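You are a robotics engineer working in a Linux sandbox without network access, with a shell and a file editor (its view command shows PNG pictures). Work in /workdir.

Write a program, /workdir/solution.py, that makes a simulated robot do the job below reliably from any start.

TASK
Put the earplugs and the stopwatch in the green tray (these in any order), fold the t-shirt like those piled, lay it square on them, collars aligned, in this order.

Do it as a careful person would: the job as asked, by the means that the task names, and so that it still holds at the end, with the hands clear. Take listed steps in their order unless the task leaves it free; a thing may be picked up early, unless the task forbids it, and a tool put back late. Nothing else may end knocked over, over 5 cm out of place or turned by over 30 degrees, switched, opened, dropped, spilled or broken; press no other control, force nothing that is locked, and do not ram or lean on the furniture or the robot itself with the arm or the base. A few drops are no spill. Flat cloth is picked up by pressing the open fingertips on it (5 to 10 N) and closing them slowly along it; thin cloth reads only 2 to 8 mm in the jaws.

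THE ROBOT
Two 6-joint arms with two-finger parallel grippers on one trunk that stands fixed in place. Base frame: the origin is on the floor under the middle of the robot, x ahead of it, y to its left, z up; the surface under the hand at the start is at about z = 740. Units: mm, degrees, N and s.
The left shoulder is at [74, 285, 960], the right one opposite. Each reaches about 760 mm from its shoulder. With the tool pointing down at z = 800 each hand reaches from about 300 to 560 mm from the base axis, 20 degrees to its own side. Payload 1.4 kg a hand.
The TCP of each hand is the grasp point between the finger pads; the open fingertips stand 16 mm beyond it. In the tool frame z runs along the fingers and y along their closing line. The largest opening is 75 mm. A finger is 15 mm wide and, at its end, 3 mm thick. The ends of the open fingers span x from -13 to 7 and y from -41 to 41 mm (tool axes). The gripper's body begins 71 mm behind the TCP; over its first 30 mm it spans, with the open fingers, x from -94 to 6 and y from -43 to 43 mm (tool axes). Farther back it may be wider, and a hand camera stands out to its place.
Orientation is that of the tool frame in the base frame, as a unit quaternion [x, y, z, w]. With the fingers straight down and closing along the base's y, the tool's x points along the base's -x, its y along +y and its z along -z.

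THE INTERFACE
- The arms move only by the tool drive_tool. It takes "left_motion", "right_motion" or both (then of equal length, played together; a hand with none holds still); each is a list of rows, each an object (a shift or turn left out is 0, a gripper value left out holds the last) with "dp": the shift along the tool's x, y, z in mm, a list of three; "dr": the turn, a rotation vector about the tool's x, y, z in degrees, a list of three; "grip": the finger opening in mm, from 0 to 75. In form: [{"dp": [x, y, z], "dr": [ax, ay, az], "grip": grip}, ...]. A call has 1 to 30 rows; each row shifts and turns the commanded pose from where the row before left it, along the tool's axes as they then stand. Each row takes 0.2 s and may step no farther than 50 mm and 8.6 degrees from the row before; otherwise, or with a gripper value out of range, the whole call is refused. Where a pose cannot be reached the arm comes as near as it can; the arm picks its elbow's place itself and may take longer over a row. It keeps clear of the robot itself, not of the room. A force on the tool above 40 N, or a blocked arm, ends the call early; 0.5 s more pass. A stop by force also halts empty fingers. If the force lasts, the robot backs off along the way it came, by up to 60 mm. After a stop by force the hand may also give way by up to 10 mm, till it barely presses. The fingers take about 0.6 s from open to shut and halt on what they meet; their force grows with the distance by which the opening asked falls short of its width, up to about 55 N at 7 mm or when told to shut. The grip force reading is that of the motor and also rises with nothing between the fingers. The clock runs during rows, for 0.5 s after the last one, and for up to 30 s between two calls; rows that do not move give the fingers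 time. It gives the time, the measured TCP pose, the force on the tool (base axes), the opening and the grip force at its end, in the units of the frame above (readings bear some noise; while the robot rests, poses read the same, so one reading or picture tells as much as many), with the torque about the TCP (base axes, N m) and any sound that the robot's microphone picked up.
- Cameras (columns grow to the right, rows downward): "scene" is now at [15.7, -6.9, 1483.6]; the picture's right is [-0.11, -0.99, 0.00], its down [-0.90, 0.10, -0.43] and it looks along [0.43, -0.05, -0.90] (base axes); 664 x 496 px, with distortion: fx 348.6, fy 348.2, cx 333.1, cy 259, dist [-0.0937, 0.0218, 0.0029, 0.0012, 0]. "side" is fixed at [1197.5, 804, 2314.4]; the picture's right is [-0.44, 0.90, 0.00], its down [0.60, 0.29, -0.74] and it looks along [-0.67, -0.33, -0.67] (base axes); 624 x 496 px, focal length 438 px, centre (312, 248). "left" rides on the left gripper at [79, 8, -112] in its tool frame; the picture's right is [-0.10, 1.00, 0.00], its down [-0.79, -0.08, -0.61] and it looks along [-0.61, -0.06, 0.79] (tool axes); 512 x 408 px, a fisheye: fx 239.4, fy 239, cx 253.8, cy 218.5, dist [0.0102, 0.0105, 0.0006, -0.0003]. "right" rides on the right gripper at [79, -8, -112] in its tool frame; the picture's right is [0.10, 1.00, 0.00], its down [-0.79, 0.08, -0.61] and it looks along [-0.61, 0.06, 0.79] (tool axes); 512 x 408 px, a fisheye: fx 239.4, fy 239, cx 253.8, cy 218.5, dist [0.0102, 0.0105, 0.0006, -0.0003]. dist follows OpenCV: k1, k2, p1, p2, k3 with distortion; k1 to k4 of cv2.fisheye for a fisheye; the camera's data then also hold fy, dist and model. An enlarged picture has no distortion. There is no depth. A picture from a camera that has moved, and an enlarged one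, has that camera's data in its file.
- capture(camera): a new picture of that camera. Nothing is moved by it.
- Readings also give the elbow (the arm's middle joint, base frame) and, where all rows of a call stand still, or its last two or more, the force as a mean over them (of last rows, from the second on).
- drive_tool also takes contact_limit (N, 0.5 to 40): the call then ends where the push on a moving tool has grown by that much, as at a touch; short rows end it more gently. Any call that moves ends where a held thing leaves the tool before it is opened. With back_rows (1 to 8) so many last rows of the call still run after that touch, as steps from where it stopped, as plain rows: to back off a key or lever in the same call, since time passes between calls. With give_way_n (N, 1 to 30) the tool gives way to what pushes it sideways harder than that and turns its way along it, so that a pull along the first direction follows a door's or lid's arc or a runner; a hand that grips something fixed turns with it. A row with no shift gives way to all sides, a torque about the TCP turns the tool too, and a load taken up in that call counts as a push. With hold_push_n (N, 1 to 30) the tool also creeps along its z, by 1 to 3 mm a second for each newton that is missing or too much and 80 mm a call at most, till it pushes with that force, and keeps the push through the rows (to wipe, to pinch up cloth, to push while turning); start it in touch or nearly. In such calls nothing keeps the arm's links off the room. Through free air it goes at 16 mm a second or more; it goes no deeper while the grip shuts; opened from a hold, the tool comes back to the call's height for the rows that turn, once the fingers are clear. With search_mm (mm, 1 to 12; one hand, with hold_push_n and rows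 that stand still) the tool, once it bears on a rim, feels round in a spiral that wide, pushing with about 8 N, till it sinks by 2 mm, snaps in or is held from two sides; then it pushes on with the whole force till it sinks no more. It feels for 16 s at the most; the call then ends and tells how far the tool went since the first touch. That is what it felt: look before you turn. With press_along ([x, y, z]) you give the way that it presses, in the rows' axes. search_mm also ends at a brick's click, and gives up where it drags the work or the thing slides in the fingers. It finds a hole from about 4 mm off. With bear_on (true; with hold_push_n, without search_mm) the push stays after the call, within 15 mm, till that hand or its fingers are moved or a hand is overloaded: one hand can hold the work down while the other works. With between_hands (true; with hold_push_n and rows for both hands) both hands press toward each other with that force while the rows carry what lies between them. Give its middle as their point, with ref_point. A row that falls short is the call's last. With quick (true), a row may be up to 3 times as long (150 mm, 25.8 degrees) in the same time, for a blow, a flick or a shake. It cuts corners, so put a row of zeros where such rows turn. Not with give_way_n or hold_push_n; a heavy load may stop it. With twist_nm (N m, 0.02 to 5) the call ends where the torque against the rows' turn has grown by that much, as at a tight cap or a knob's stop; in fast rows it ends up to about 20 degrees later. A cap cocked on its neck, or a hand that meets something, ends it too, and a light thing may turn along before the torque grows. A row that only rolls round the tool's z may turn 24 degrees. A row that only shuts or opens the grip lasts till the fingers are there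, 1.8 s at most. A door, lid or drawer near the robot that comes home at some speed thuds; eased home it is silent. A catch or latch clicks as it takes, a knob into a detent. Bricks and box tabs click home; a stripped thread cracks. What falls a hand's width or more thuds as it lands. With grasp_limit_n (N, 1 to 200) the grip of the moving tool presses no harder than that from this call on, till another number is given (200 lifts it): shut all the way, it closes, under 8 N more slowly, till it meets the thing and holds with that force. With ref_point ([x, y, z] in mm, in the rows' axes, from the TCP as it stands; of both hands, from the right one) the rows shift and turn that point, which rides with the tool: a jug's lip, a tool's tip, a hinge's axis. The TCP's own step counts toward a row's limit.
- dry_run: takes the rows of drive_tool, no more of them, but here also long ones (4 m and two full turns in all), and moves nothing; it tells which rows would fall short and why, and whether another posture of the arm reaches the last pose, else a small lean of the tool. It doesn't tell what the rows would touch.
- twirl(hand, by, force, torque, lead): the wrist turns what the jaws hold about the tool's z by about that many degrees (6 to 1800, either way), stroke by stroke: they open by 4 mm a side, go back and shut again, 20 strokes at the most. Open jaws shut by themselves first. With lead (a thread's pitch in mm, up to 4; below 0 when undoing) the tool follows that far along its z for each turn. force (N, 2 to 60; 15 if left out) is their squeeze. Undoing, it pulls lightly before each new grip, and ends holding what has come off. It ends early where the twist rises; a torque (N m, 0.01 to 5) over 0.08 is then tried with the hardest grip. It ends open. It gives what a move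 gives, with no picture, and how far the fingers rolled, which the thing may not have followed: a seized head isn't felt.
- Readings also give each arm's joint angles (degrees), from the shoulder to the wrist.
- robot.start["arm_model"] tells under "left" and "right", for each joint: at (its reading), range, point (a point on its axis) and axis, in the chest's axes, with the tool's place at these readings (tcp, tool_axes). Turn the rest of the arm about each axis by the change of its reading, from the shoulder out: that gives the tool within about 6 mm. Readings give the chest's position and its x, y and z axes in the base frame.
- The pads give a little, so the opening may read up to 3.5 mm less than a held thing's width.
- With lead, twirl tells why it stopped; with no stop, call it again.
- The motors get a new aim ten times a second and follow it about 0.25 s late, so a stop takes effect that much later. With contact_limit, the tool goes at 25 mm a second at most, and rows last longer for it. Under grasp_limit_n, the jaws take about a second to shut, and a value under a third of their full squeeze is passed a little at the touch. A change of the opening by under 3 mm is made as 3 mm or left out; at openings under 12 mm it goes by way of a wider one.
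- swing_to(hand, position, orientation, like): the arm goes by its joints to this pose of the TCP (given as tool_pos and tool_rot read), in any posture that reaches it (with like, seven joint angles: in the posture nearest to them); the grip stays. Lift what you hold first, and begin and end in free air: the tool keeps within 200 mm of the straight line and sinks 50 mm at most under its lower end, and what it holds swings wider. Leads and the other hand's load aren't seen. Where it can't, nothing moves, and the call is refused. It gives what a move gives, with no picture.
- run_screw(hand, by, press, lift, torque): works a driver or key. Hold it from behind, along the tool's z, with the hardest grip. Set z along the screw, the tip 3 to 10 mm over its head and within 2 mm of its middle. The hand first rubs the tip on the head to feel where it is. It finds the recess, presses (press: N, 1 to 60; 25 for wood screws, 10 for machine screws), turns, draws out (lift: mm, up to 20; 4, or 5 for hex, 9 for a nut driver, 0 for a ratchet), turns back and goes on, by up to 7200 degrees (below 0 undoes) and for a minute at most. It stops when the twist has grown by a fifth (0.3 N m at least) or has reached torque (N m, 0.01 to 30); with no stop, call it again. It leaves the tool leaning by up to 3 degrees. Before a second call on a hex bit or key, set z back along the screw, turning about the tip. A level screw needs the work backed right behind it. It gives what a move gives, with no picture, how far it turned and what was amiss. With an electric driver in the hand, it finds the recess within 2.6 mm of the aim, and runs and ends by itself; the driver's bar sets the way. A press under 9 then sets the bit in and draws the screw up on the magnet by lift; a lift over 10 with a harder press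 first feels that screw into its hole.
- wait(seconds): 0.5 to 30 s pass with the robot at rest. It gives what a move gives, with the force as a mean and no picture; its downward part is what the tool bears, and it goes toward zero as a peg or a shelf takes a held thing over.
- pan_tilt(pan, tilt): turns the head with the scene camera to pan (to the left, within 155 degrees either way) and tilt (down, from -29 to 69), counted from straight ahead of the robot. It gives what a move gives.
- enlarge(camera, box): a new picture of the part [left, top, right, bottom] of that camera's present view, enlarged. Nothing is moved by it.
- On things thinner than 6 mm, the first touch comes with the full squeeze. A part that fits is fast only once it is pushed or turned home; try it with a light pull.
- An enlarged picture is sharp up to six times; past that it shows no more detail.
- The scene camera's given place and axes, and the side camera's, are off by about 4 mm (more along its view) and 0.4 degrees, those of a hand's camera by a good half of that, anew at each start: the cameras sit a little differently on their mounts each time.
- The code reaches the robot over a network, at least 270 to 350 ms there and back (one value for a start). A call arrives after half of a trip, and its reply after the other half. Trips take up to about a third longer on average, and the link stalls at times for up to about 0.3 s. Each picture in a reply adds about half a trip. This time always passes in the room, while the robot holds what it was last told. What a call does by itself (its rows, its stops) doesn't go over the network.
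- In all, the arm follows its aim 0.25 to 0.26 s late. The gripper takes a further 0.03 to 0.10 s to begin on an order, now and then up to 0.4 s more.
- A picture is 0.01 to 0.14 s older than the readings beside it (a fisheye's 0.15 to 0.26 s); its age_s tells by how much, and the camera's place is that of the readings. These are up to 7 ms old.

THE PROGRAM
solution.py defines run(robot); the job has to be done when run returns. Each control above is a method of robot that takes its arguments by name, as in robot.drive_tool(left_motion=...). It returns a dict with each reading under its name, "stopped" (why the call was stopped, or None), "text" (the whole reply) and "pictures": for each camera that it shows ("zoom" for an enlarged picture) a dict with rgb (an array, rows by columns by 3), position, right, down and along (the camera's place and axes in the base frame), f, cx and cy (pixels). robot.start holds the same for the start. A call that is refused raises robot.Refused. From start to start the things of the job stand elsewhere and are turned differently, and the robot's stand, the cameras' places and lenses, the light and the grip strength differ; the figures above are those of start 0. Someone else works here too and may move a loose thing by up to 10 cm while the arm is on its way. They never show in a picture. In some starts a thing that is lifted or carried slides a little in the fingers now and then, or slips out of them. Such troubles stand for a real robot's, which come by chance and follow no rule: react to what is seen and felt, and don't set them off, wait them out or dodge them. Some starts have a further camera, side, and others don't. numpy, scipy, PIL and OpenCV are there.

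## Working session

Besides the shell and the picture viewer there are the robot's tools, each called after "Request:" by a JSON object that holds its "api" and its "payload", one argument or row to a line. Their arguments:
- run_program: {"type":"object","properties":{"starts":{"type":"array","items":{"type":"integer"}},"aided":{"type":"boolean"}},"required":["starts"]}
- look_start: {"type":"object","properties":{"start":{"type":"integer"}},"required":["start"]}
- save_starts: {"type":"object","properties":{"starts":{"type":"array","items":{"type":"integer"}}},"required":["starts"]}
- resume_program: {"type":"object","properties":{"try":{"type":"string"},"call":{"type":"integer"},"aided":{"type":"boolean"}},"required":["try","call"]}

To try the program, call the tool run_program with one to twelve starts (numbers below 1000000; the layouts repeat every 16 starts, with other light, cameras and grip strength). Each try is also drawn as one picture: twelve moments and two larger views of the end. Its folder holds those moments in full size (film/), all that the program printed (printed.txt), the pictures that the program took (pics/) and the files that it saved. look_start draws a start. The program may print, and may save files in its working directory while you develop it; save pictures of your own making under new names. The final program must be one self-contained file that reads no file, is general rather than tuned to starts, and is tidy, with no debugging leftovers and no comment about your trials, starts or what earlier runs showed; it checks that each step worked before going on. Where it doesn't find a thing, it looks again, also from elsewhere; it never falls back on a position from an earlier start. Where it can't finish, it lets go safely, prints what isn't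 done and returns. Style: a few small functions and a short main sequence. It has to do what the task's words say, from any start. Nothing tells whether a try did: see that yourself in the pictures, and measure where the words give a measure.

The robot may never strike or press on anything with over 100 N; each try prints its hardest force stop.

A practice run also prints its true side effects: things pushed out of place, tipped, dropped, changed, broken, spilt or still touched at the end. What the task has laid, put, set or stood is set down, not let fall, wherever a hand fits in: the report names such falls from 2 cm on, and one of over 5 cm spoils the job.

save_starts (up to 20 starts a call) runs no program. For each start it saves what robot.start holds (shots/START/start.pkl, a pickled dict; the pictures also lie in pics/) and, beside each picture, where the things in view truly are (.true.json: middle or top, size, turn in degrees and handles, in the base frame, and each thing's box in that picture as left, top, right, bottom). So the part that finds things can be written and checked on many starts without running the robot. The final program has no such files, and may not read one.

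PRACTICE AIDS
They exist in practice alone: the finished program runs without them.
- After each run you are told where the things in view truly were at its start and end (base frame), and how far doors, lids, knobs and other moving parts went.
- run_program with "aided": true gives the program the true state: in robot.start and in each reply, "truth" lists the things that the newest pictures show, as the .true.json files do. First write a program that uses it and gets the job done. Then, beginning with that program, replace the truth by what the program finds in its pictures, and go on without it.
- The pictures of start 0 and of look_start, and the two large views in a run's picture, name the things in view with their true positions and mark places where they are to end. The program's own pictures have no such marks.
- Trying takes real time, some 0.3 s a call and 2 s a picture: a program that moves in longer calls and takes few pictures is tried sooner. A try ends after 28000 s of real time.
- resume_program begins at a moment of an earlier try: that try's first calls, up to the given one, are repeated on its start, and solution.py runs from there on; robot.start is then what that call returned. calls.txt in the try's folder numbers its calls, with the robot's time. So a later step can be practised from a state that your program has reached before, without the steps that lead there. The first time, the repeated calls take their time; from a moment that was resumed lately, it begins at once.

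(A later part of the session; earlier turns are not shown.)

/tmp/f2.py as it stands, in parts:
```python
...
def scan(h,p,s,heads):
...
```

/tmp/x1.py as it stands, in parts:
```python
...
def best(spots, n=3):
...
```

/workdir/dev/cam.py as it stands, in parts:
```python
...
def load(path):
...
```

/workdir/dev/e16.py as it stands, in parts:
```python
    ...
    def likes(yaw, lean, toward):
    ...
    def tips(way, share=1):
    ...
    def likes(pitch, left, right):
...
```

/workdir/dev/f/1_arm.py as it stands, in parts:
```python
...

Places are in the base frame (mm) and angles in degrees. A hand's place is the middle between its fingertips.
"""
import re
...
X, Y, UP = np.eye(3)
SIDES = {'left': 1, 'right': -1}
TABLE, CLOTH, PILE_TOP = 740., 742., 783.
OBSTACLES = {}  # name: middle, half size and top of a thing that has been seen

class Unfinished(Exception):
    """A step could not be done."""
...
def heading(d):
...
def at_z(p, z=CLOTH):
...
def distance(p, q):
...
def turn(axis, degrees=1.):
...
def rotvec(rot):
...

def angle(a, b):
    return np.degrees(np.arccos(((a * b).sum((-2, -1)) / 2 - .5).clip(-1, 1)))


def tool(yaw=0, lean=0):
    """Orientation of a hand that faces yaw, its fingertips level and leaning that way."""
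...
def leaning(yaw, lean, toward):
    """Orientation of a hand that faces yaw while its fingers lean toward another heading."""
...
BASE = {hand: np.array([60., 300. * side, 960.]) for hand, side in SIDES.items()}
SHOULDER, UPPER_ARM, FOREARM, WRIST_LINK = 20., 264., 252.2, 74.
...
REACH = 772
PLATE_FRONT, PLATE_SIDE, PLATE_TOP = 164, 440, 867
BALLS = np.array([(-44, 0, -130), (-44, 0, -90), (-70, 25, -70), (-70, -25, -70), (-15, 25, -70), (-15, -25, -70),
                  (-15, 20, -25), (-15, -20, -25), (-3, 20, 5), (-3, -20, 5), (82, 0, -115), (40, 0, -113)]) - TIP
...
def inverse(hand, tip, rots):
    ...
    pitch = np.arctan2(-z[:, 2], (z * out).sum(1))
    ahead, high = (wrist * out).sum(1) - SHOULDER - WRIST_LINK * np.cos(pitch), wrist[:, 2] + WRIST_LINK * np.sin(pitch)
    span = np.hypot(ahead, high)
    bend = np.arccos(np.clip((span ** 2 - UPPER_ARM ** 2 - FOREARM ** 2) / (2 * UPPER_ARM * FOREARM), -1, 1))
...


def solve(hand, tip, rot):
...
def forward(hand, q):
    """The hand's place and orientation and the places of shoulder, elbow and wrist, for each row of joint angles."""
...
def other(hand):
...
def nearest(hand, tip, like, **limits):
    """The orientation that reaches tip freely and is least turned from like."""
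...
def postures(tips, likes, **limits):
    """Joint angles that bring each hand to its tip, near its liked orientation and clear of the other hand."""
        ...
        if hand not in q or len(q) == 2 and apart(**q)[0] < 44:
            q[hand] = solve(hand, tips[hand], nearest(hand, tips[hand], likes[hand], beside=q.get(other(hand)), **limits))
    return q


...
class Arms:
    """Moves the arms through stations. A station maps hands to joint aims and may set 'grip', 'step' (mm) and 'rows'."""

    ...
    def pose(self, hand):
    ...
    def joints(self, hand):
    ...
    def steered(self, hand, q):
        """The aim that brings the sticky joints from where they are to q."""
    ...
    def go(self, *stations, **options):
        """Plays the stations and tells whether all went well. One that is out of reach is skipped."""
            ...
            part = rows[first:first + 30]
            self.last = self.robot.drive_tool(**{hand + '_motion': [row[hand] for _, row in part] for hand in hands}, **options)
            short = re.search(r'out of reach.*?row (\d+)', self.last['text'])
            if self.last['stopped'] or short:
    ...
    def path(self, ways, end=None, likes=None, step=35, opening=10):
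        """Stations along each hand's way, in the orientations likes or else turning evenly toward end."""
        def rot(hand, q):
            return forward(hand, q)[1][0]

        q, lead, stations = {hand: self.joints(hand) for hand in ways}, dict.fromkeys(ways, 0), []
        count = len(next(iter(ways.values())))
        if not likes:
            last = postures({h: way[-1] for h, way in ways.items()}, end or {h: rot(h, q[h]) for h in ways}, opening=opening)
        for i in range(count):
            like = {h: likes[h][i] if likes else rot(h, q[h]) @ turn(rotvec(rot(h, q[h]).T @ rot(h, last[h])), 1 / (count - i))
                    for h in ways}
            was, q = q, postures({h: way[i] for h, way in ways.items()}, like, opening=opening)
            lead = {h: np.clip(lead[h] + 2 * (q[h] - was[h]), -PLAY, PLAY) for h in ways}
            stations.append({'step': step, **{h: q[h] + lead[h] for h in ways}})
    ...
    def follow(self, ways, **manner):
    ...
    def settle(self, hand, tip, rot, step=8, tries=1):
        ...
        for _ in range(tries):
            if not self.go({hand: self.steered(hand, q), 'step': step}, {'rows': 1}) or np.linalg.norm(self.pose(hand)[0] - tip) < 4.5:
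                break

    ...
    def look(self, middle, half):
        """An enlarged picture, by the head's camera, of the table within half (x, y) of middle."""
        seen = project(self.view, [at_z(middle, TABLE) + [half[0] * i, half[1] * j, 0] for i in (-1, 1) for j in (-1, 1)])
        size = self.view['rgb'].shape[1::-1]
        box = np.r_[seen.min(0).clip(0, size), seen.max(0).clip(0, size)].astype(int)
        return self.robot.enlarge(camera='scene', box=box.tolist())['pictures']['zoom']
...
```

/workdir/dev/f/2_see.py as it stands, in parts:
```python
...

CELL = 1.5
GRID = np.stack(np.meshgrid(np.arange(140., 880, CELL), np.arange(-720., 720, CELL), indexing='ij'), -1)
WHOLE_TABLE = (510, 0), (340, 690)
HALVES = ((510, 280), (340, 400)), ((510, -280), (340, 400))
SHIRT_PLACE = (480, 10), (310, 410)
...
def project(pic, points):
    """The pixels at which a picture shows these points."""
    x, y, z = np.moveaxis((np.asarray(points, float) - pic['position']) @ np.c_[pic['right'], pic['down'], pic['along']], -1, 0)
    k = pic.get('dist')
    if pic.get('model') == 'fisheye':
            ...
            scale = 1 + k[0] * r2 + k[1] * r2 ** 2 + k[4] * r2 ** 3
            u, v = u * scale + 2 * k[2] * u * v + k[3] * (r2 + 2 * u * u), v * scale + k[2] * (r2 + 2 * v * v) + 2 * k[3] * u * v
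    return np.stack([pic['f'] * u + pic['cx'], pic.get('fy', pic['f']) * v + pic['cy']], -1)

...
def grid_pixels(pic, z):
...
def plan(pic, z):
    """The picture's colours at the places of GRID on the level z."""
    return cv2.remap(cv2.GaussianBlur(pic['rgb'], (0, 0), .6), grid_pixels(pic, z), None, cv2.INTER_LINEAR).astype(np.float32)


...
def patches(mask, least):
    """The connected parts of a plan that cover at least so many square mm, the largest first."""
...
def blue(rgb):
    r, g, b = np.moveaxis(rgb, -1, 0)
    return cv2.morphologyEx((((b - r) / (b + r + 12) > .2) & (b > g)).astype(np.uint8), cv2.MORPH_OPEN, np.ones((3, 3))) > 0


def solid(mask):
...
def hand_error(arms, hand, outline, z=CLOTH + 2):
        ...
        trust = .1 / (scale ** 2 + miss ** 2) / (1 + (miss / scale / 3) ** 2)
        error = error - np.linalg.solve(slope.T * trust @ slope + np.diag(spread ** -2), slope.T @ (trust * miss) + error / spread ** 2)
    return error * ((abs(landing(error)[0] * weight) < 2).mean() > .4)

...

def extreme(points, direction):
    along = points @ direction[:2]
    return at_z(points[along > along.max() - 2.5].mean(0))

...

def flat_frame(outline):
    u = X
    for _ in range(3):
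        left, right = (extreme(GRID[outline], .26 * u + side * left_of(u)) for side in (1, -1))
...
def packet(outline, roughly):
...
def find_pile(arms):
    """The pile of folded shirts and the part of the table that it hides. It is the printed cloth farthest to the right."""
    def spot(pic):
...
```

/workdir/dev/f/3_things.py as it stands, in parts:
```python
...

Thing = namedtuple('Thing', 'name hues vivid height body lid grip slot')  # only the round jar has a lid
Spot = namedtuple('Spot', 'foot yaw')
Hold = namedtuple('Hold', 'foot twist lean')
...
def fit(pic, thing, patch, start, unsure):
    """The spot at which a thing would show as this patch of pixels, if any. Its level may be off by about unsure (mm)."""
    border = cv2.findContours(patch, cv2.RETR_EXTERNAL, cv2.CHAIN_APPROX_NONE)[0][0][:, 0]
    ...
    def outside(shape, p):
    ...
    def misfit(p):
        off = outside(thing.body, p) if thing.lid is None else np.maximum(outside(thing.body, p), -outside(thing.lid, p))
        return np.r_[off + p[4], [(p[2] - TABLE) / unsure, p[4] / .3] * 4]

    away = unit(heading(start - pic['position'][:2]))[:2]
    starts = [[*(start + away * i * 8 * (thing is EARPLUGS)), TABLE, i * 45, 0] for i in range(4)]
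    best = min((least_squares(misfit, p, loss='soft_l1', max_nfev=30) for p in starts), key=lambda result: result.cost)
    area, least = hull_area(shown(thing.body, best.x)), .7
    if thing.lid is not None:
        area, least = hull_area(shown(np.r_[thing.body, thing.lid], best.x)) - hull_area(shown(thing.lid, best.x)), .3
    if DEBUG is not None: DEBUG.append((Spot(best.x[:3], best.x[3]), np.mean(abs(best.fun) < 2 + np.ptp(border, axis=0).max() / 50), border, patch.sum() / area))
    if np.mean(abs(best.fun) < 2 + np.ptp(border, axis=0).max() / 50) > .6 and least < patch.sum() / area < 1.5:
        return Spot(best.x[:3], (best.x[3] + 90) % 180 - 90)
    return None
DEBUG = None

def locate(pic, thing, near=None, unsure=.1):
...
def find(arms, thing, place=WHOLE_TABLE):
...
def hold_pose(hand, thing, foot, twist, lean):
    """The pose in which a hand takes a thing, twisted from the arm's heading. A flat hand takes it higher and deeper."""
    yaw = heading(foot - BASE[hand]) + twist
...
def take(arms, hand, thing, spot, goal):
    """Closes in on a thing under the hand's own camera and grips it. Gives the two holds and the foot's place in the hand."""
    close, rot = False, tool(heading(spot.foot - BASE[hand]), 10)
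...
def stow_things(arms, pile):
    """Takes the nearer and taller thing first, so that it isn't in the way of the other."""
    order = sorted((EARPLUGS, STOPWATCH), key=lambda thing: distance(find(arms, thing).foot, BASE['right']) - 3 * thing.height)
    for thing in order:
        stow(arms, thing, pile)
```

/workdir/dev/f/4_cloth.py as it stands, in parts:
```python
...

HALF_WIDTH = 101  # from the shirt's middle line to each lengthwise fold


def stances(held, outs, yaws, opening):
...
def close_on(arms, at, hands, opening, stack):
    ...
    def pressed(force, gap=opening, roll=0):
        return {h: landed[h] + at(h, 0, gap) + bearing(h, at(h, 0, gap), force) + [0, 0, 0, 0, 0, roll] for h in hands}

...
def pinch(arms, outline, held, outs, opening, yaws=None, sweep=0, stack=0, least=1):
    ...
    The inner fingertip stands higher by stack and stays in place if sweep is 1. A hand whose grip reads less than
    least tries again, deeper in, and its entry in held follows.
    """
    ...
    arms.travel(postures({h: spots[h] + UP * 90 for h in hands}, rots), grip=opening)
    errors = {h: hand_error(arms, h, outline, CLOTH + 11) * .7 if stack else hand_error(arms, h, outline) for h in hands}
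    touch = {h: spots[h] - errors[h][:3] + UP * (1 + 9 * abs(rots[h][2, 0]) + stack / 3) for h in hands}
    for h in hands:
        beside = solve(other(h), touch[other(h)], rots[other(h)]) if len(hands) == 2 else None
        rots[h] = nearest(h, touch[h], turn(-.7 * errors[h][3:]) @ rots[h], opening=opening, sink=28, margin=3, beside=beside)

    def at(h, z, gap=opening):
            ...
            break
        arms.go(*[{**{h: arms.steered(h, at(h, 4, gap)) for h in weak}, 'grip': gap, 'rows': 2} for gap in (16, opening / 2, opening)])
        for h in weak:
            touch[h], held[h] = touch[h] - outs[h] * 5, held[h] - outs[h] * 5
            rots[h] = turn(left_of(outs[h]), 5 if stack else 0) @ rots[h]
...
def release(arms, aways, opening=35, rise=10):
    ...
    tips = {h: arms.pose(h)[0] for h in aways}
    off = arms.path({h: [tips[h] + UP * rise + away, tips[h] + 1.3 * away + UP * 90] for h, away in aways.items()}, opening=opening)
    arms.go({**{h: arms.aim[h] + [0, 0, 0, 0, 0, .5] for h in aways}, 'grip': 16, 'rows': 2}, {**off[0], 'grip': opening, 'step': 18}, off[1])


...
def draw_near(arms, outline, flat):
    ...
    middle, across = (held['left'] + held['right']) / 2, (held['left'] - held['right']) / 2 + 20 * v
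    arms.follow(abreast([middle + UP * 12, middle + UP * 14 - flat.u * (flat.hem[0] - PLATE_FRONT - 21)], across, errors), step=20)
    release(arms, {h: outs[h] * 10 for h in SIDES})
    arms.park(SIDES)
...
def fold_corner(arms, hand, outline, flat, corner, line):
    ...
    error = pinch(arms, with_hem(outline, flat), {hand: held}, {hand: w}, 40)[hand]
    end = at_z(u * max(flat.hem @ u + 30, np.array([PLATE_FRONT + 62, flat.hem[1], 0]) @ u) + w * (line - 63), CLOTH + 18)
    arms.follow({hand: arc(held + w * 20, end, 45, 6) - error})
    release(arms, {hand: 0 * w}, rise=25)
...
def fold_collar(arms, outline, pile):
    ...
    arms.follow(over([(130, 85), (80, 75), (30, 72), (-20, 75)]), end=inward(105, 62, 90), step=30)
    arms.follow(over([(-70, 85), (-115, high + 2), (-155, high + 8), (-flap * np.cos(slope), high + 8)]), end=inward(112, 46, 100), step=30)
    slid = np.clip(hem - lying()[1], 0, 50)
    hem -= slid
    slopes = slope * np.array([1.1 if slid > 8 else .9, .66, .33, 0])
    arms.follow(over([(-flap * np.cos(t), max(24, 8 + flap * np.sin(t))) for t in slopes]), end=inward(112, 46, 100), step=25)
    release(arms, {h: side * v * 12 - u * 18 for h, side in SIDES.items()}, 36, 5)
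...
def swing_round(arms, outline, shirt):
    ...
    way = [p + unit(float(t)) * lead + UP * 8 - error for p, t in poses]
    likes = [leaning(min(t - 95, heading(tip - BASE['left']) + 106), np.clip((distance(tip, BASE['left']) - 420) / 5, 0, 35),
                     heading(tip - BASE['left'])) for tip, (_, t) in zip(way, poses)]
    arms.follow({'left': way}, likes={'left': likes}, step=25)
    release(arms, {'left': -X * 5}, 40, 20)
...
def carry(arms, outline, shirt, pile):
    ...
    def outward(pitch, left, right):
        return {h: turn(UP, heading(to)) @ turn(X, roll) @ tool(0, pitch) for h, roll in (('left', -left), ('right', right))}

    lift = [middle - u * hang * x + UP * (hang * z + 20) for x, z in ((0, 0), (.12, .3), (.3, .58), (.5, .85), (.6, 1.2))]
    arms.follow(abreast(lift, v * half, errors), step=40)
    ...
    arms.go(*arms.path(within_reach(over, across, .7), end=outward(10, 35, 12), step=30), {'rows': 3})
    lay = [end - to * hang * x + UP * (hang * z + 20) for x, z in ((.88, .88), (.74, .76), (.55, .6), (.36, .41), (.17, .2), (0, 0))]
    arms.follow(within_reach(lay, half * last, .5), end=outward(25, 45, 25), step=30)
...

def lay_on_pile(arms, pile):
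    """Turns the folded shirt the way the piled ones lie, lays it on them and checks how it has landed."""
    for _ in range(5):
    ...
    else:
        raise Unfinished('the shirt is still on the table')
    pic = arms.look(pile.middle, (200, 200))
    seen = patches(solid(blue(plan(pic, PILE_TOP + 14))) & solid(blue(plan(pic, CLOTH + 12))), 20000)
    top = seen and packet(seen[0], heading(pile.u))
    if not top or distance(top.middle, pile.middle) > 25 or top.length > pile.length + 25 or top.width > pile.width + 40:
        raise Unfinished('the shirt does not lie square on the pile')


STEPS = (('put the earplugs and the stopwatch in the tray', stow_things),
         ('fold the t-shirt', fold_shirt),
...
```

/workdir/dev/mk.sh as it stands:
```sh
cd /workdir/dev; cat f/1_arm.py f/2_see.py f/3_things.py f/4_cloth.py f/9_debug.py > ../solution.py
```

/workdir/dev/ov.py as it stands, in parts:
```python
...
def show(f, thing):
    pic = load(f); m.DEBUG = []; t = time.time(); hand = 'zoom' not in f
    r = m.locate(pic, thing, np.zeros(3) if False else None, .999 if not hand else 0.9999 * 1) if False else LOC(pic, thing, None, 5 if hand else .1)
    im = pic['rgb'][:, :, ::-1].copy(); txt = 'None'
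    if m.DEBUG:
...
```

```bash
cd /workdir/dev; python - <<'E'
def sub(f, a, b):
    s = open('f/' + f).read(); assert s.count(a) == 1, (f, a, s.count(a)); open('f/' + f, 'w').write(s.replace(a, b))
A, S, T, C = '1_arm.py', '2_see.py', '3_things.py', '4_cloth.py'
sub(A, '''Places are in the base frame (mm) and angles in degrees. A hand's place is the middle between its fingertips.
''', '''The shirt lies face down with its collar away from the robot. Its sides are folded onto its back and the collar is
brought down to the hem; the packet is then towed round and carried to the pile by both hands.

Places are in the base frame (mm) and angles in degrees. A hand's place is the middle between its fingertips.
''')
sub(A, "TABLE, CLOTH, PILE_TOP = 740., 742., 783.\n", "TABLE, CLOTH, PILE_TOP = 740., 742., 783.  # heights\n")
sub(A, '''def angle(a, b):
''', '''def angle(a, b):
    """The angle between two orientations."""
''')
sub(A, "PLATE_FRONT, PLATE_SIDE, PLATE_TOP = 164, 440, 867\n", "PLATE_FRONT, PLATE_SIDE, PLATE_TOP = 164, 440, 867  # the plate that the arms stand on\n# Balls that cover a hand, in tool axes, and the radii of those along the arm followed by these.\n")
sub(A, """    ahead, high = (wrist * out).sum(1) - SHOULDER - WRIST_LINK * np.cos(pitch), wrist[:, 2] + WRIST_LINK * np.sin(pitch)
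""", """    ahead = (wrist * out).sum(1) - SHOULDER - WRIST_LINK * np.cos(pitch)
    high = wrist[:, 2] + WRIST_LINK * np.sin(pitch)
""")
sub(A, """            q[hand] = solve(hand, tips[hand], nearest(hand, tips[hand], likes[hand], beside=q.get(other(hand)), **limits))
""", """            rot = nearest(hand, tips[hand], likes[hand], beside=q.get(other(hand)), **limits)
            q[hand] = solve(hand, tips[hand], rot)
""")
sub(A, '''"""Moves the arms through stations. A station maps hands to joint aims and may set 'grip', 'step' (mm) and 'rows'."""''',
 '''"""Moves the arms through stations. A station maps hands to joint aims and may set 'grip', 'step' and 'rows'."""''')
sub(A, """            self.last = self.robot.drive_tool(**{hand + '_motion': [row[hand] for _, row in part] for hand in hands}, **options)
""", """            motions = {hand + '_motion': [row[hand] for _, row in part] for hand in hands}
            self.last = self.robot.drive_tool(**motions, **options)
""")
sub(A, """        def rot(hand, q):
            return forward(hand, q)[1][0]

        q, lead, stations = {hand: self.joints(hand) for hand in ways}, dict.fromkeys(ways, 0), []
        count = len(next(iter(ways.values())))
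        if not likes:
            last = postures({h: way[-1] for h, way in ways.items()}, end or {h: rot(h, q[h]) for h in ways}, opening=opening)
        for i in range(count):
            like = {h: likes[h][i] if likes else rot(h, q[h]) @ turn(rotvec(rot(h, q[h]).T @ rot(h, last[h])), 1 / (count - i))
                    for h in ways}
            was, q = q, postures({h: way[i] for h, way in ways.items()}, like, opening=opening)
""", """        def rots(q):
            return {h: forward(h, q[h])[1][0] for h in ways}

        q, lead, stations = {h: self.joints(h) for h in ways}, dict.fromkeys(ways, 0), []
        count = len(next(iter(ways.values())))
        if not likes:
            end = rots(postures({h: way[-1] for h, way in ways.items()}, end or rots(q), opening=opening))
        for i in range(count):
            like = {h: likes[h][i] if likes else rot @ turn(rotvec(rot.T @ end[h]), 1 / (count - i))
                    for h, rot in rots(q).items()}
            was, q = q, postures({h: way[i] for h, way in ways.items()}, like, opening=opening)
""")
sub(A, """            if not self.go({hand: self.steered(hand, q), 'step': step}, {'rows': 1}) or np.linalg.norm(self.pose(hand)[0] - tip) < 4.5:
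""", """            free = self.go({hand: self.steered(hand, q), 'step': step}, {'rows': 1})
            if not free or np.linalg.norm(self.pose(hand)[0] - tip) < 4.5:
""")
sub(A, """        seen = project(self.view, [at_z(middle, TABLE) + [half[0] * i, half[1] * j, 0] for i in (-1, 1) for j in (-1, 1)])
        size = self.view['rgb'].shape[1::-1]
""", """        corners = [at_z(middle, TABLE) + [half[0] * i, half[1] * j, 0] for i in (-1, 1) for j in (-1, 1)]
        seen, size = project(self.view, corners), self.view['rgb'].shape[1::-1]
""")
sub(S, "CELL = 1.5\n", "CELL = 1.5  # pictures are redrawn as plans of the table, on a grid with cells of this size\n")
sub(S, "WHOLE_TABLE = (510, 0), (340, 690)\n", "WHOLE_TABLE = (510, 0), (340, 690)  # middle and half size of a place to look at\n")
sub(S, """    x, y, z = np.moveaxis((np.asarray(points, float) - pic['position']) @ np.c_[pic['right'], pic['down'], pic['along']], -1, 0)
""", """    axes = np.c_[pic['right'], pic['down'], pic['along']]
    x, y, z = np.moveaxis((np.asarray(points, float) - pic['position']) @ axes, -1, 0)
""")
sub(S, """            u, v = u * scale + 2 * k[2] * u * v + k[3] * (r2 + 2 * u * u), v * scale + k[2] * (r2 + 2 * v * v) + 2 * k[3] * u * v
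""", """            u, v = (u * scale + 2 * k[2] * u * v + k[3] * (r2 + 2 * u * u),
                    v * scale + 2 * k[3] * u * v + k[2] * (r2 + 2 * v * v))
""")
sub(S, """    return cv2.remap(cv2.GaussianBlur(pic['rgb'], (0, 0), .6), grid_pixels(pic, z), None, cv2.INTER_LINEAR).astype(np.float32)
""", """    rgb = cv2.GaussianBlur(pic['rgb'], (0, 0), .6)
    return cv2.remap(rgb, grid_pixels(pic, z), None, cv2.INTER_LINEAR).astype(np.float32)
""")
sub(S, """    return cv2.morphologyEx((((b - r) / (b + r + 12) > .2) & (b > g)).astype(np.uint8), cv2.MORPH_OPEN, np.ones((3, 3))) > 0
""", """    mask = ((b - r) / (b + r + 12) > .2) & (b > g)
    return cv2.morphologyEx(mask.astype(np.uint8), cv2.MORPH_OPEN, np.ones((3, 3))) > 0
""")
sub(S, """        error = error - np.linalg.solve(slope.T * trust @ slope + np.diag(spread ** -2), slope.T @ (trust * miss) + error / spread ** 2)
""", """        curvature = slope.T * trust @ slope + np.diag(spread ** -2)
        error = error - np.linalg.solve(curvature, slope.T @ (trust * miss) + error / spread ** 2)
""")
sub(S, '''"""The pile of folded shirts and the part of the table that it hides. It is the printed cloth farthest to the right."""''',
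 '''"""The pile of folded shirts, which is the printed cloth farthest to the right; it is noted as an obstacle."""''')
sub(S, '''def extreme(points, direction):
''', '''def extreme(points, direction):
    """The place at which the points reach farthest in that direction."""
''')
sub(S, '''def flat_frame(outline):
''', '''def flat_frame(outline):
    """How the open shirt lies, from the outer corners of its two cuffs."""
''')
sub(T, '''"""The spot at which a thing would show as this patch of pixels, if any. Its level may be off by about unsure (mm)."""''',
 '''"""The spot at which a thing would show as this patch of pixels, if any. Its level may be off by about unsure."""''')
sub(T, """        off = outside(thing.body, p) if thing.lid is None else np.maximum(outside(thing.body, p), -outside(thing.lid, p))
""", """        off = outside(thing.body, p)
        if thing.lid is not None:
            off = np.maximum(off, -outside(thing.lid, p))
""")
sub(T, "    if DEBUG is not None: DEBUG.append((Spot(best.x[:3], best.x[3]), np.mean(abs(best.fun) < 2 + np.ptp(border, axis=0).max() / 50), border, patch.sum() / area))\n", "")
sub(T, "DEBUG = None\n", "\n")
sub(T, """    if np.mean(abs(best.fun) < 2 + np.ptp(border, axis=0).max() / 50) > .6 and least < patch.sum() / area < 1.5:
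""", """    matching = np.mean(abs(best.fun) < 2 + np.ptp(border, axis=0).max() / 50)
    if matching > .6 and least < patch.sum() / area < 1.5:
""")
sub(T, '''Thing = namedtuple('Thing', 'name hues vivid height body lid grip slot')  # only the round jar has a lid
''', '''# Its colour and shape (only the round jar has a lid), the height at which it is gripped and its place along the tray.
Thing = namedtuple('Thing', 'name hues vivid height body lid grip slot')
''')
sub(T, '''"""The pose in which a hand takes a thing, twisted from the arm's heading. A flat hand takes it higher and deeper."""''',
 '''"""The pose for taking a thing, twisted from the arm's heading. A flat hand takes it higher and deeper."""''')
sub(T, '''"""Closes in on a thing under the hand's own camera and grips it. Gives the two holds and the foot's place in the hand."""''',
 '''"""Closes in on a thing under the hand's camera and grips it. Gives both holds and its foot in tool axes."""''')
sub(T, """    order = sorted((EARPLUGS, STOPWATCH), key=lambda thing: distance(find(arms, thing).foot, BASE['right']) - 3 * thing.height)
    for thing in order:
""", """    def rank(thing):
        return distance(find(arms, thing).foot, BASE['right']) - 3 * thing.height

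    for thing in sorted((EARPLUGS, STOPWATCH), key=rank):
""")
sub(C, """    errors = {h: hand_error(arms, h, outline, CLOTH + 11) * .7 if stack else hand_error(arms, h, outline) for h in hands}
""", """    level, trust = (CLOTH + 11, .7) if stack else (CLOTH + 2, 1)
    errors = {h: trust * hand_error(arms, h, outline, level) for h in hands}
""")
sub(C, """        rots[h] = nearest(h, touch[h], turn(-.7 * errors[h][3:]) @ rots[h], opening=opening, sink=28, margin=3, beside=beside)
""", """        righted = turn(-.7 * errors[h][3:]) @ rots[h]
        rots[h] = nearest(h, touch[h], righted, opening=opening, sink=28, margin=3, beside=beside)
""")
sub(C, """        arms.go(*[{**{h: arms.steered(h, at(h, 4, gap)) for h in weak}, 'grip': gap, 'rows': 2} for gap in (16, opening / 2, opening)])
""", """        arms.go(*[{**{h: arms.steered(h, at(h, 4, gap)) for h in weak}, 'grip': gap, 'rows': 2}
                  for gap in (16, opening / 2, opening)])
""")
sub(C, "least tries again, deeper in, and its entry in held follows.", "least tries again, deeper in and on a stack also steeper, and its entry in held follows.")
sub(C, """    off = arms.path({h: [tips[h] + UP * rise + away, tips[h] + 1.3 * away + UP * 90] for h, away in aways.items()}, opening=opening)
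    arms.go({**{h: arms.aim[h] + [0, 0, 0, 0, 0, .5] for h in aways}, 'grip': 16, 'rows': 2}, {**off[0], 'grip': opening, 'step': 18}, off[1])
""", """    ways = {h: [tips[h] + away + UP * rise, tips[h] + 1.3 * away + UP * 90] for h, away in aways.items()}
    off, up = arms.path(ways, opening=opening)
    loose = {h: arms.aim[h] + .5 * ROLL for h in aways}
    arms.go({**loose, 'grip': 16, 'rows': 2}, {**off, 'grip': opening, 'step': 18}, up)
""")
sub(C, "+ [0, 0, 0, 0, 0, roll] for h in hands}", "+ roll * ROLL for h in hands}")
sub(C, "HALF_WIDTH = 101  # from the shirt's middle line to each lengthwise fold\n", "HALF_WIDTH = 101  # from the shirt's middle line to each lengthwise fold\nROLL = np.eye(6)[5]  # a slight roll keeps a row from waiting for the fingers\n")
sub(C, """    arms.follow(abreast([middle + UP * 12, middle + UP * 14 - flat.u * (flat.hem[0] - PLATE_FRONT - 21)], across, errors), step=20)
""", """    way = [middle + UP * 12, middle + UP * 14 - flat.u * (flat.hem[0] - PLATE_FRONT - 21)]
    arms.follow(abreast(way, across, errors), step=20)
""")
sub(C, """    end = at_z(u * max(flat.hem @ u + 30, np.array([PLATE_FRONT + 62, flat.hem[1], 0]) @ u) + w * (line - 63), CLOTH + 18)
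""", """    along = max(flat.hem @ u + 30, np.array([PLATE_FRONT + 62, flat.hem[1], 0]) @ u)
    end = at_z(u * along + w * (line - 63), CLOTH + 18)
""")
sub(C, """    arms.follow(over([(-70, 85), (-115, high + 2), (-155, high + 8), (-flap * np.cos(slope), high + 8)]), end=inward(112, 46, 100), step=30)
""", """    flat_hands = inward(112, 46, 100)
    taut = [(-70, 85), (-115, high + 2), (-155, high + 8), (-flap * np.cos(slope), high + 8)]
    arms.follow(over(taut), end=flat_hands, step=30)
""")
sub(C, "for t in slopes]), end=inward(112, 46, 100), step=25)", "for t in slopes]), end=flat_hands, step=25)")
sub(C, """    likes = [leaning(min(t - 95, heading(tip - BASE['left']) + 106), np.clip((distance(tip, BASE['left']) - 420) / 5, 0, 35),
                     heading(tip - BASE['left'])) for tip, (_, t) in zip(way, poses)]
""", """    likes = []
    for tip, (_, t) in zip(way, poses):
        out, far = heading(tip - BASE['left']), distance(tip, BASE['left'])
        likes.append(leaning(min(t - 95, out + 106), np.clip((far - 420) / 5, 0, 35), out))
""")
sub(C, """        return {h: turn(UP, heading(to)) @ turn(X, roll) @ tool(0, pitch) for h, roll in (('left', -left), ('right', right))}
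""", """        rolls = {'left': -left, 'right': right}
        return {h: turn(UP, heading(to)) @ turn(X, rolls[h]) @ tool(0, pitch) for h in SIDES}

    def curve(foot, forward, shares):
        return [foot - forward * hang * x + UP * (hang * z + 20) for x, z in shares]
""")
sub(C, "lift = [middle - u * hang * x + UP * (hang * z + 20) for x, z in ((0, 0), (.12, .3), (.3, .58), (.5, .85), (.6, 1.2))]",
 "lift = curve(middle, u, ((0, 0), (.12, .3), (.3, .58), (.5, .85), (.6, 1.2)))")
sub(C, "lay = [end - to * hang * x + UP * (hang * z + 20) for x, z in ((.88, .88), (.74, .76), (.55, .6), (.36, .41), (.17, .2), (0, 0))]",
 "lay = curve(end, to, ((.88, .88), (.74, .76), (.55, .6), (.36, .41), (.17, .2), (0, 0)))")
sub(C, "def curve(foot, forward, shares):\n        return [foot - forward * hang", "def curve(foot, ahead, shares):\n        return [foot - ahead * hang")
sub(C, """    else:
        raise Unfinished('the shirt is still on the table')
    pic = arms.look(pile.middle, (200, 200))
    seen = patches(solid(blue(plan(pic, PILE_TOP + 14))) & solid(blue(plan(pic, CLOTH + 12))), 20000)
    top = seen and packet(seen[0], heading(pile.u))
    if not top or distance(top.middle, pile.middle) > 25 or top.length > pile.length + 25 or top.width > pile.width + 40:
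        raise Unfinished('the shirt does not lie square on the pile')
""", """    else:
        raise Unfinished('the shirt is still on the table')
    if not lies_square(arms, pile):
        raise Unfinished('the shirt does not lie square on the pile')
""")
sub(C, """def lay_on_pile(arms, pile):
""", '''def lies_square(arms, pile):
    """Whether the pile is still about as large, and in the same place, with the shirt on it."""
    pic = arms.look(pile.middle, (200, 200))
    seen = patches(solid(blue(plan(pic, PILE_TOP + 14))) & solid(blue(plan(pic, CLOTH + 12))), 20000)
    if not seen:
        return False
    top = packet(seen[0], heading(pile.u))
    return distance(top.middle, pile.middle) <= 25 and top.length <= pile.length + 25 and top.width <= pile.width + 40


def lay_on_pile(arms, pile):
''')
sub(C, "STEPS = ((", "# ---------------------------------------------------------------- the job\n\nSTEPS = ((")
E
cat > dbg.py <<'E'
"""solution with fit overlays recorded"""
import types
src = ''.join(open(f'/workdir/dev/f/{n}').read() for n in ('1_arm.py', '2_see.py', '3_things.py', '4_cloth.py'))
src = src.replace("    if matching > .6", "    DEBUG.append((Spot(best.x[:3], best.x[3]), matching, border, patch.sum() / area))\n    if matching > .6")
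m = types.ModuleType('sol'); exec(src + "\nDEBUG = []\ndef ints(v): return ','.join(str(int(round(x))) for x in np.ravel(v))", m.__dict__)
E
sed -i "s#^sp = importlib.*#from dbg import m#; s#^LOC = .*#LOC = m.locate#" ov.py
sh mk.sh; python fake8.py 10 13 5 > /tmp/new.txt; diff <(sed 's/cpu [0-9]*//' /tmp/ref.txt) <(sed 's/cpu [0-9]*//' /tmp/new.txt) && echo same; cat f/[1-4]*.py | awk 'length>120 {print NR": "$0}'; cat allz.py
```

```text
same
import sys, glob, json, numpy as np
from ov import m, LOC, load
for d in sorted(glob.glob(f'/workdir/runs/{sys.argv[1]}_start*')):
    out = []
    zs = sorted(glob.glob(d + '/pics/*_zoom.png'))
    whole = [f for f in zs if json.load(open(f.replace('.png', '.json')))['f'] < 430]
    for f in (whole[0], whole[-1]):
        pic = load(f)
        for th in (m.EARPLUGS, m.STOPWATCH, m.TRAY):
            m.DEBUG = []; r = LOC(pic, th)
            out.append((m.ints([*r.foot[:2], r.yaw]) if r else 'NONE') + '(' + ' '.join('%.2f/%.1f' % (x[1], x[3]) for x in m.DEBUG) + ')')
        out.append('|')
    print(d[-2:], *out)
```

```bash
cd /workdir/dev; cat > scan.py <<'E'
import sys, glob, json, numpy as np
from multiprocessing import Pool
from ov import m, load
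def one(f):
    pic = load(f); out = []
    for th in (m.STOPWATCH, m.EARPLUGS, m.TRAY):
        if th is m.TRAY and 'zoom' not in f: continue
        m.DEBUG = []; r = m.locate(pic, th, None, .1 if 'zoom' in f else 5)
        out += [(f, th.name, x[0].foot, x[1], x[3]) for x in m.DEBUG if x[1] > .6]
    return out
if __name__ == '__main__':
    fs = [f for d in sorted(glob.glob(f'/workdir/runs/{sys.argv[1]}_start*')) for f in sorted(glob.glob(d + '/pics/*.png')) if 4 < int(f.split('/')[-1][:3]) < 125 and 'scene' not in f]
    R = sum(Pool().map(one, fs), [])
    import pickle; pickle.dump(R, open('/tmp/scan.pkl', 'wb'))
    for n in ('stopwatch', 'earplugs', 'green tray'):
        a = np.array([r[4] for r in R if r[1] == n]); print(n, len(a), np.percentile(a, [0, 1, 5, 50, 95, 100]).round(2))
E
nproc; time python scan.py 021; python - <<'E'
import pickle, numpy as np
for f,n,foot,mt,a in pickle.load(open('/tmp/scan.pkl','rb')):
    if n=='stopwatch' and (a<.85 or mt<.75) : print(f[23:25],f.split('/')[-1][:7],foot.round().astype(int),round(mt,2),round(a,2),end=' | ')
E
```

```text
2
stopwatch 438 [0.04 0.09 0.41 0.96 1.04 1.2 ]
earplugs 432 [0.08 0.19 0.43 0.91 1.92 2.25]
green tray 293 [0.66 0.7  0.79 0.96 0.98 0.99]
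32 009_zoo [ 500 -408  740] 0.66 0.49 | 32 110_lef [782 631 726] 0.68 0.62 | 32 110_lef [582 318 728] 0.84 0.54 | 32 110_lef [740 649 739] 0.61 0.28 | 32 110_lef [679 619 734] 0.74 0.34 | 32 122_zoo [452 318 740] 0.72 0.43 | 33 019_rig [ 579 -243  720] 0.69 0.93 | 33 021_rig [ 562 -235  733] 0.63 0.92 | 33 065_zoo [462 474 740] 0.61 0.48 | 33 067_zoo [462 474 740] 0.68 0.48 | 33 068_zoo [463 474 740] 0.67 0.5 | 33 070_zoo [463 474 740] 0.72 0.48 | 33 097_zoo [462 474 740] 0.71 0.48 | 34 006_zoo [ 556 -496  740] 0.69 0.09 | 34 016_zoo [ 559 -480  740] 0.71 0.67 | 34 120_zoo [548 325 740] 0.63 0.86 | 36 057_lef [683 656 746] 0.7 1.11 | 36 068_zoo [460 368 740] 0.74 0.44 | 36 069_zoo [460 368 740] 0.72 0.45 | 36 070_zoo [460 368 740] 0.7 0.45 | 36 072_zoo [460 368 740] 0.74 0.45 | 36 109_zoo [460 368 740] 0.75 0.44 | 37 047_lef [ 492 -286  735] 0.92 0.43 | 37 054_lef [667 660 732] 0.75 0.34 | 37 054_lef [714 653 740] 0.61 0.15 | 37 064_zoo [517 365 740] 0.7 0.46 | 37 066_zoo [518 365 740] 0.68 0.47 | 37 068_zoo [518 364 740] 0.62 0.46 | 37 097_zoo [517 365 740] 0.76 0.46 | 39 056_lef [ 701 -289  736] 0.86 0.63 | 39 056_lef [736 684 740] 0.62 0.1 | 39 056_lef [653 702 739] 0.7 0.08 | 39 066_zoo [452 359 740] 0.81 0.44 | 39 067_zoo [452 359 740] 0.75 0.44 | 39 068_zoo [453 359 740] 0.7 0.45 | 39 070_zoo [452 359 740] 0.81 0.44 | 39 097_zoo [452 359 740] 0.8 0.44 | 42 006_zoo [ 529 -453  740] 0.69 0.2 | 42 113_lef [614 482 690] 0.64 0.69 | 42 124_zoo [541 461 740] 0.7 0.82 | 43 008_zoo [ 557 -454  740] 0.62 0.25 | 43 046_lef [ 568 -410  738] 0.93 0.51 | 43 049_lef [ 562 -396  738] 0.83 0.45 | 43 066_zoo [515 469 740] 0.7 0.49 | 43 067_zoo [514 471 740] 0.62 0.49 | 43 068_zoo [515 471 740] 0.65 0.5 | 43 070_zoo [515 470 740] 0.69 0.49 | 43 097_zoo [515 470 740] 0.72 0.49 | 44 006_zoo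 [ 542 -369  740] 1.0 0.04 | 44 107_lef [663 665 736] 0.82 0.51 | 44 107_lef [736 693 735] 0.73 0.35 | 44 119_zoo [548 364 740] 0.67 0.79 | 45 006_zoo [ 553 -471  740] 0.61 0.17 | 45 016_zoo [ 550 -468  740] 0.76 0.78 | 45 111_lef [744 629 736] 0.7 0.34 | 45 111_lef [610 323 740] 0.65 0.25 | 45 111_lef [666 642 739] 0.82 0.08 | 45 111_lef [689 684 740] 0.84 0.1 | 46 055_lef [791 639 737] 0.76 0.37 | 46 055_lef [820 654 740] 0.89 0.08 | 46 065_zoo [449 310 740] 0.78 0.41 | 46 066_zoo [449 310 740] 0.77 0.41 | 46 067_zoo [449 310 740] 0.77 0.42 | 46 069_zoo [449 310 740] 0.78 0.41 | 46 095_zoo [449 310 740] 0.79 0.41 | 46 114_zoo [449 309 740] 0.78 0.41 | 46 115_zoo [450 309 740] 0.62 0.41 | 46 116_zoo [449 310 740] 0.73 0.42 | 46 119_lef [483 369 686] 0.75 0.73 | 
real	4m37.376s
user	8m12.154s
sys	0m29.847s
```

```bash
cd /workdir/dev; python ov.py 021 STOPWATCH 4 360 34:6,16,120 42:124 44:119,6 45:16 33:19
```

```text
0.3480565547943115
```

View /workdir/view/a.png

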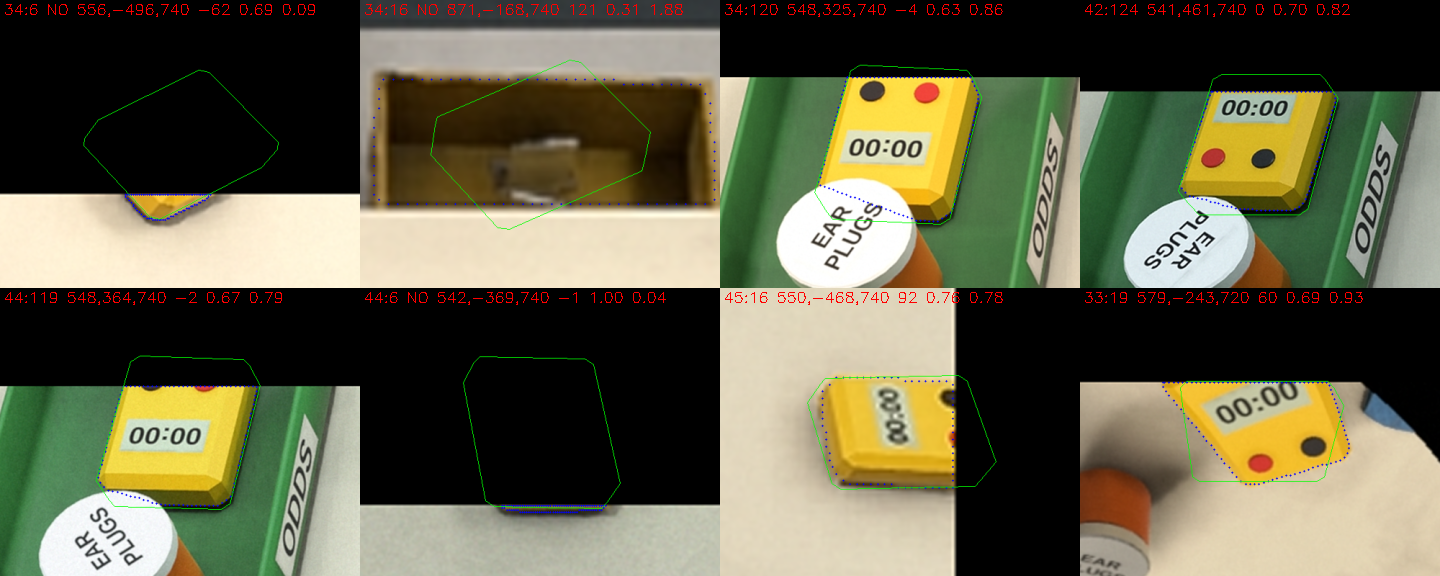

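```bash
cd /workdir/dev; sed -i 's/hull_area(shown(thing.body, best.x)), .7$/hull_area(shown(thing.body, best.x)), .65/' f/3_things.py; grep -n "area, least" f/3_things.py; sh mk.sh; python -c "import ast;ast.parse(open('/workdir/solution.py').read())"
```

```text
49:    area, least = hull_area(shown(thing.body, best.x)), .65
51:        area, least = hull_area(shown(np.r_[thing.body, thing.lid], best.x)) - hull_area(shown(thing.lid, best.x)), .3
```

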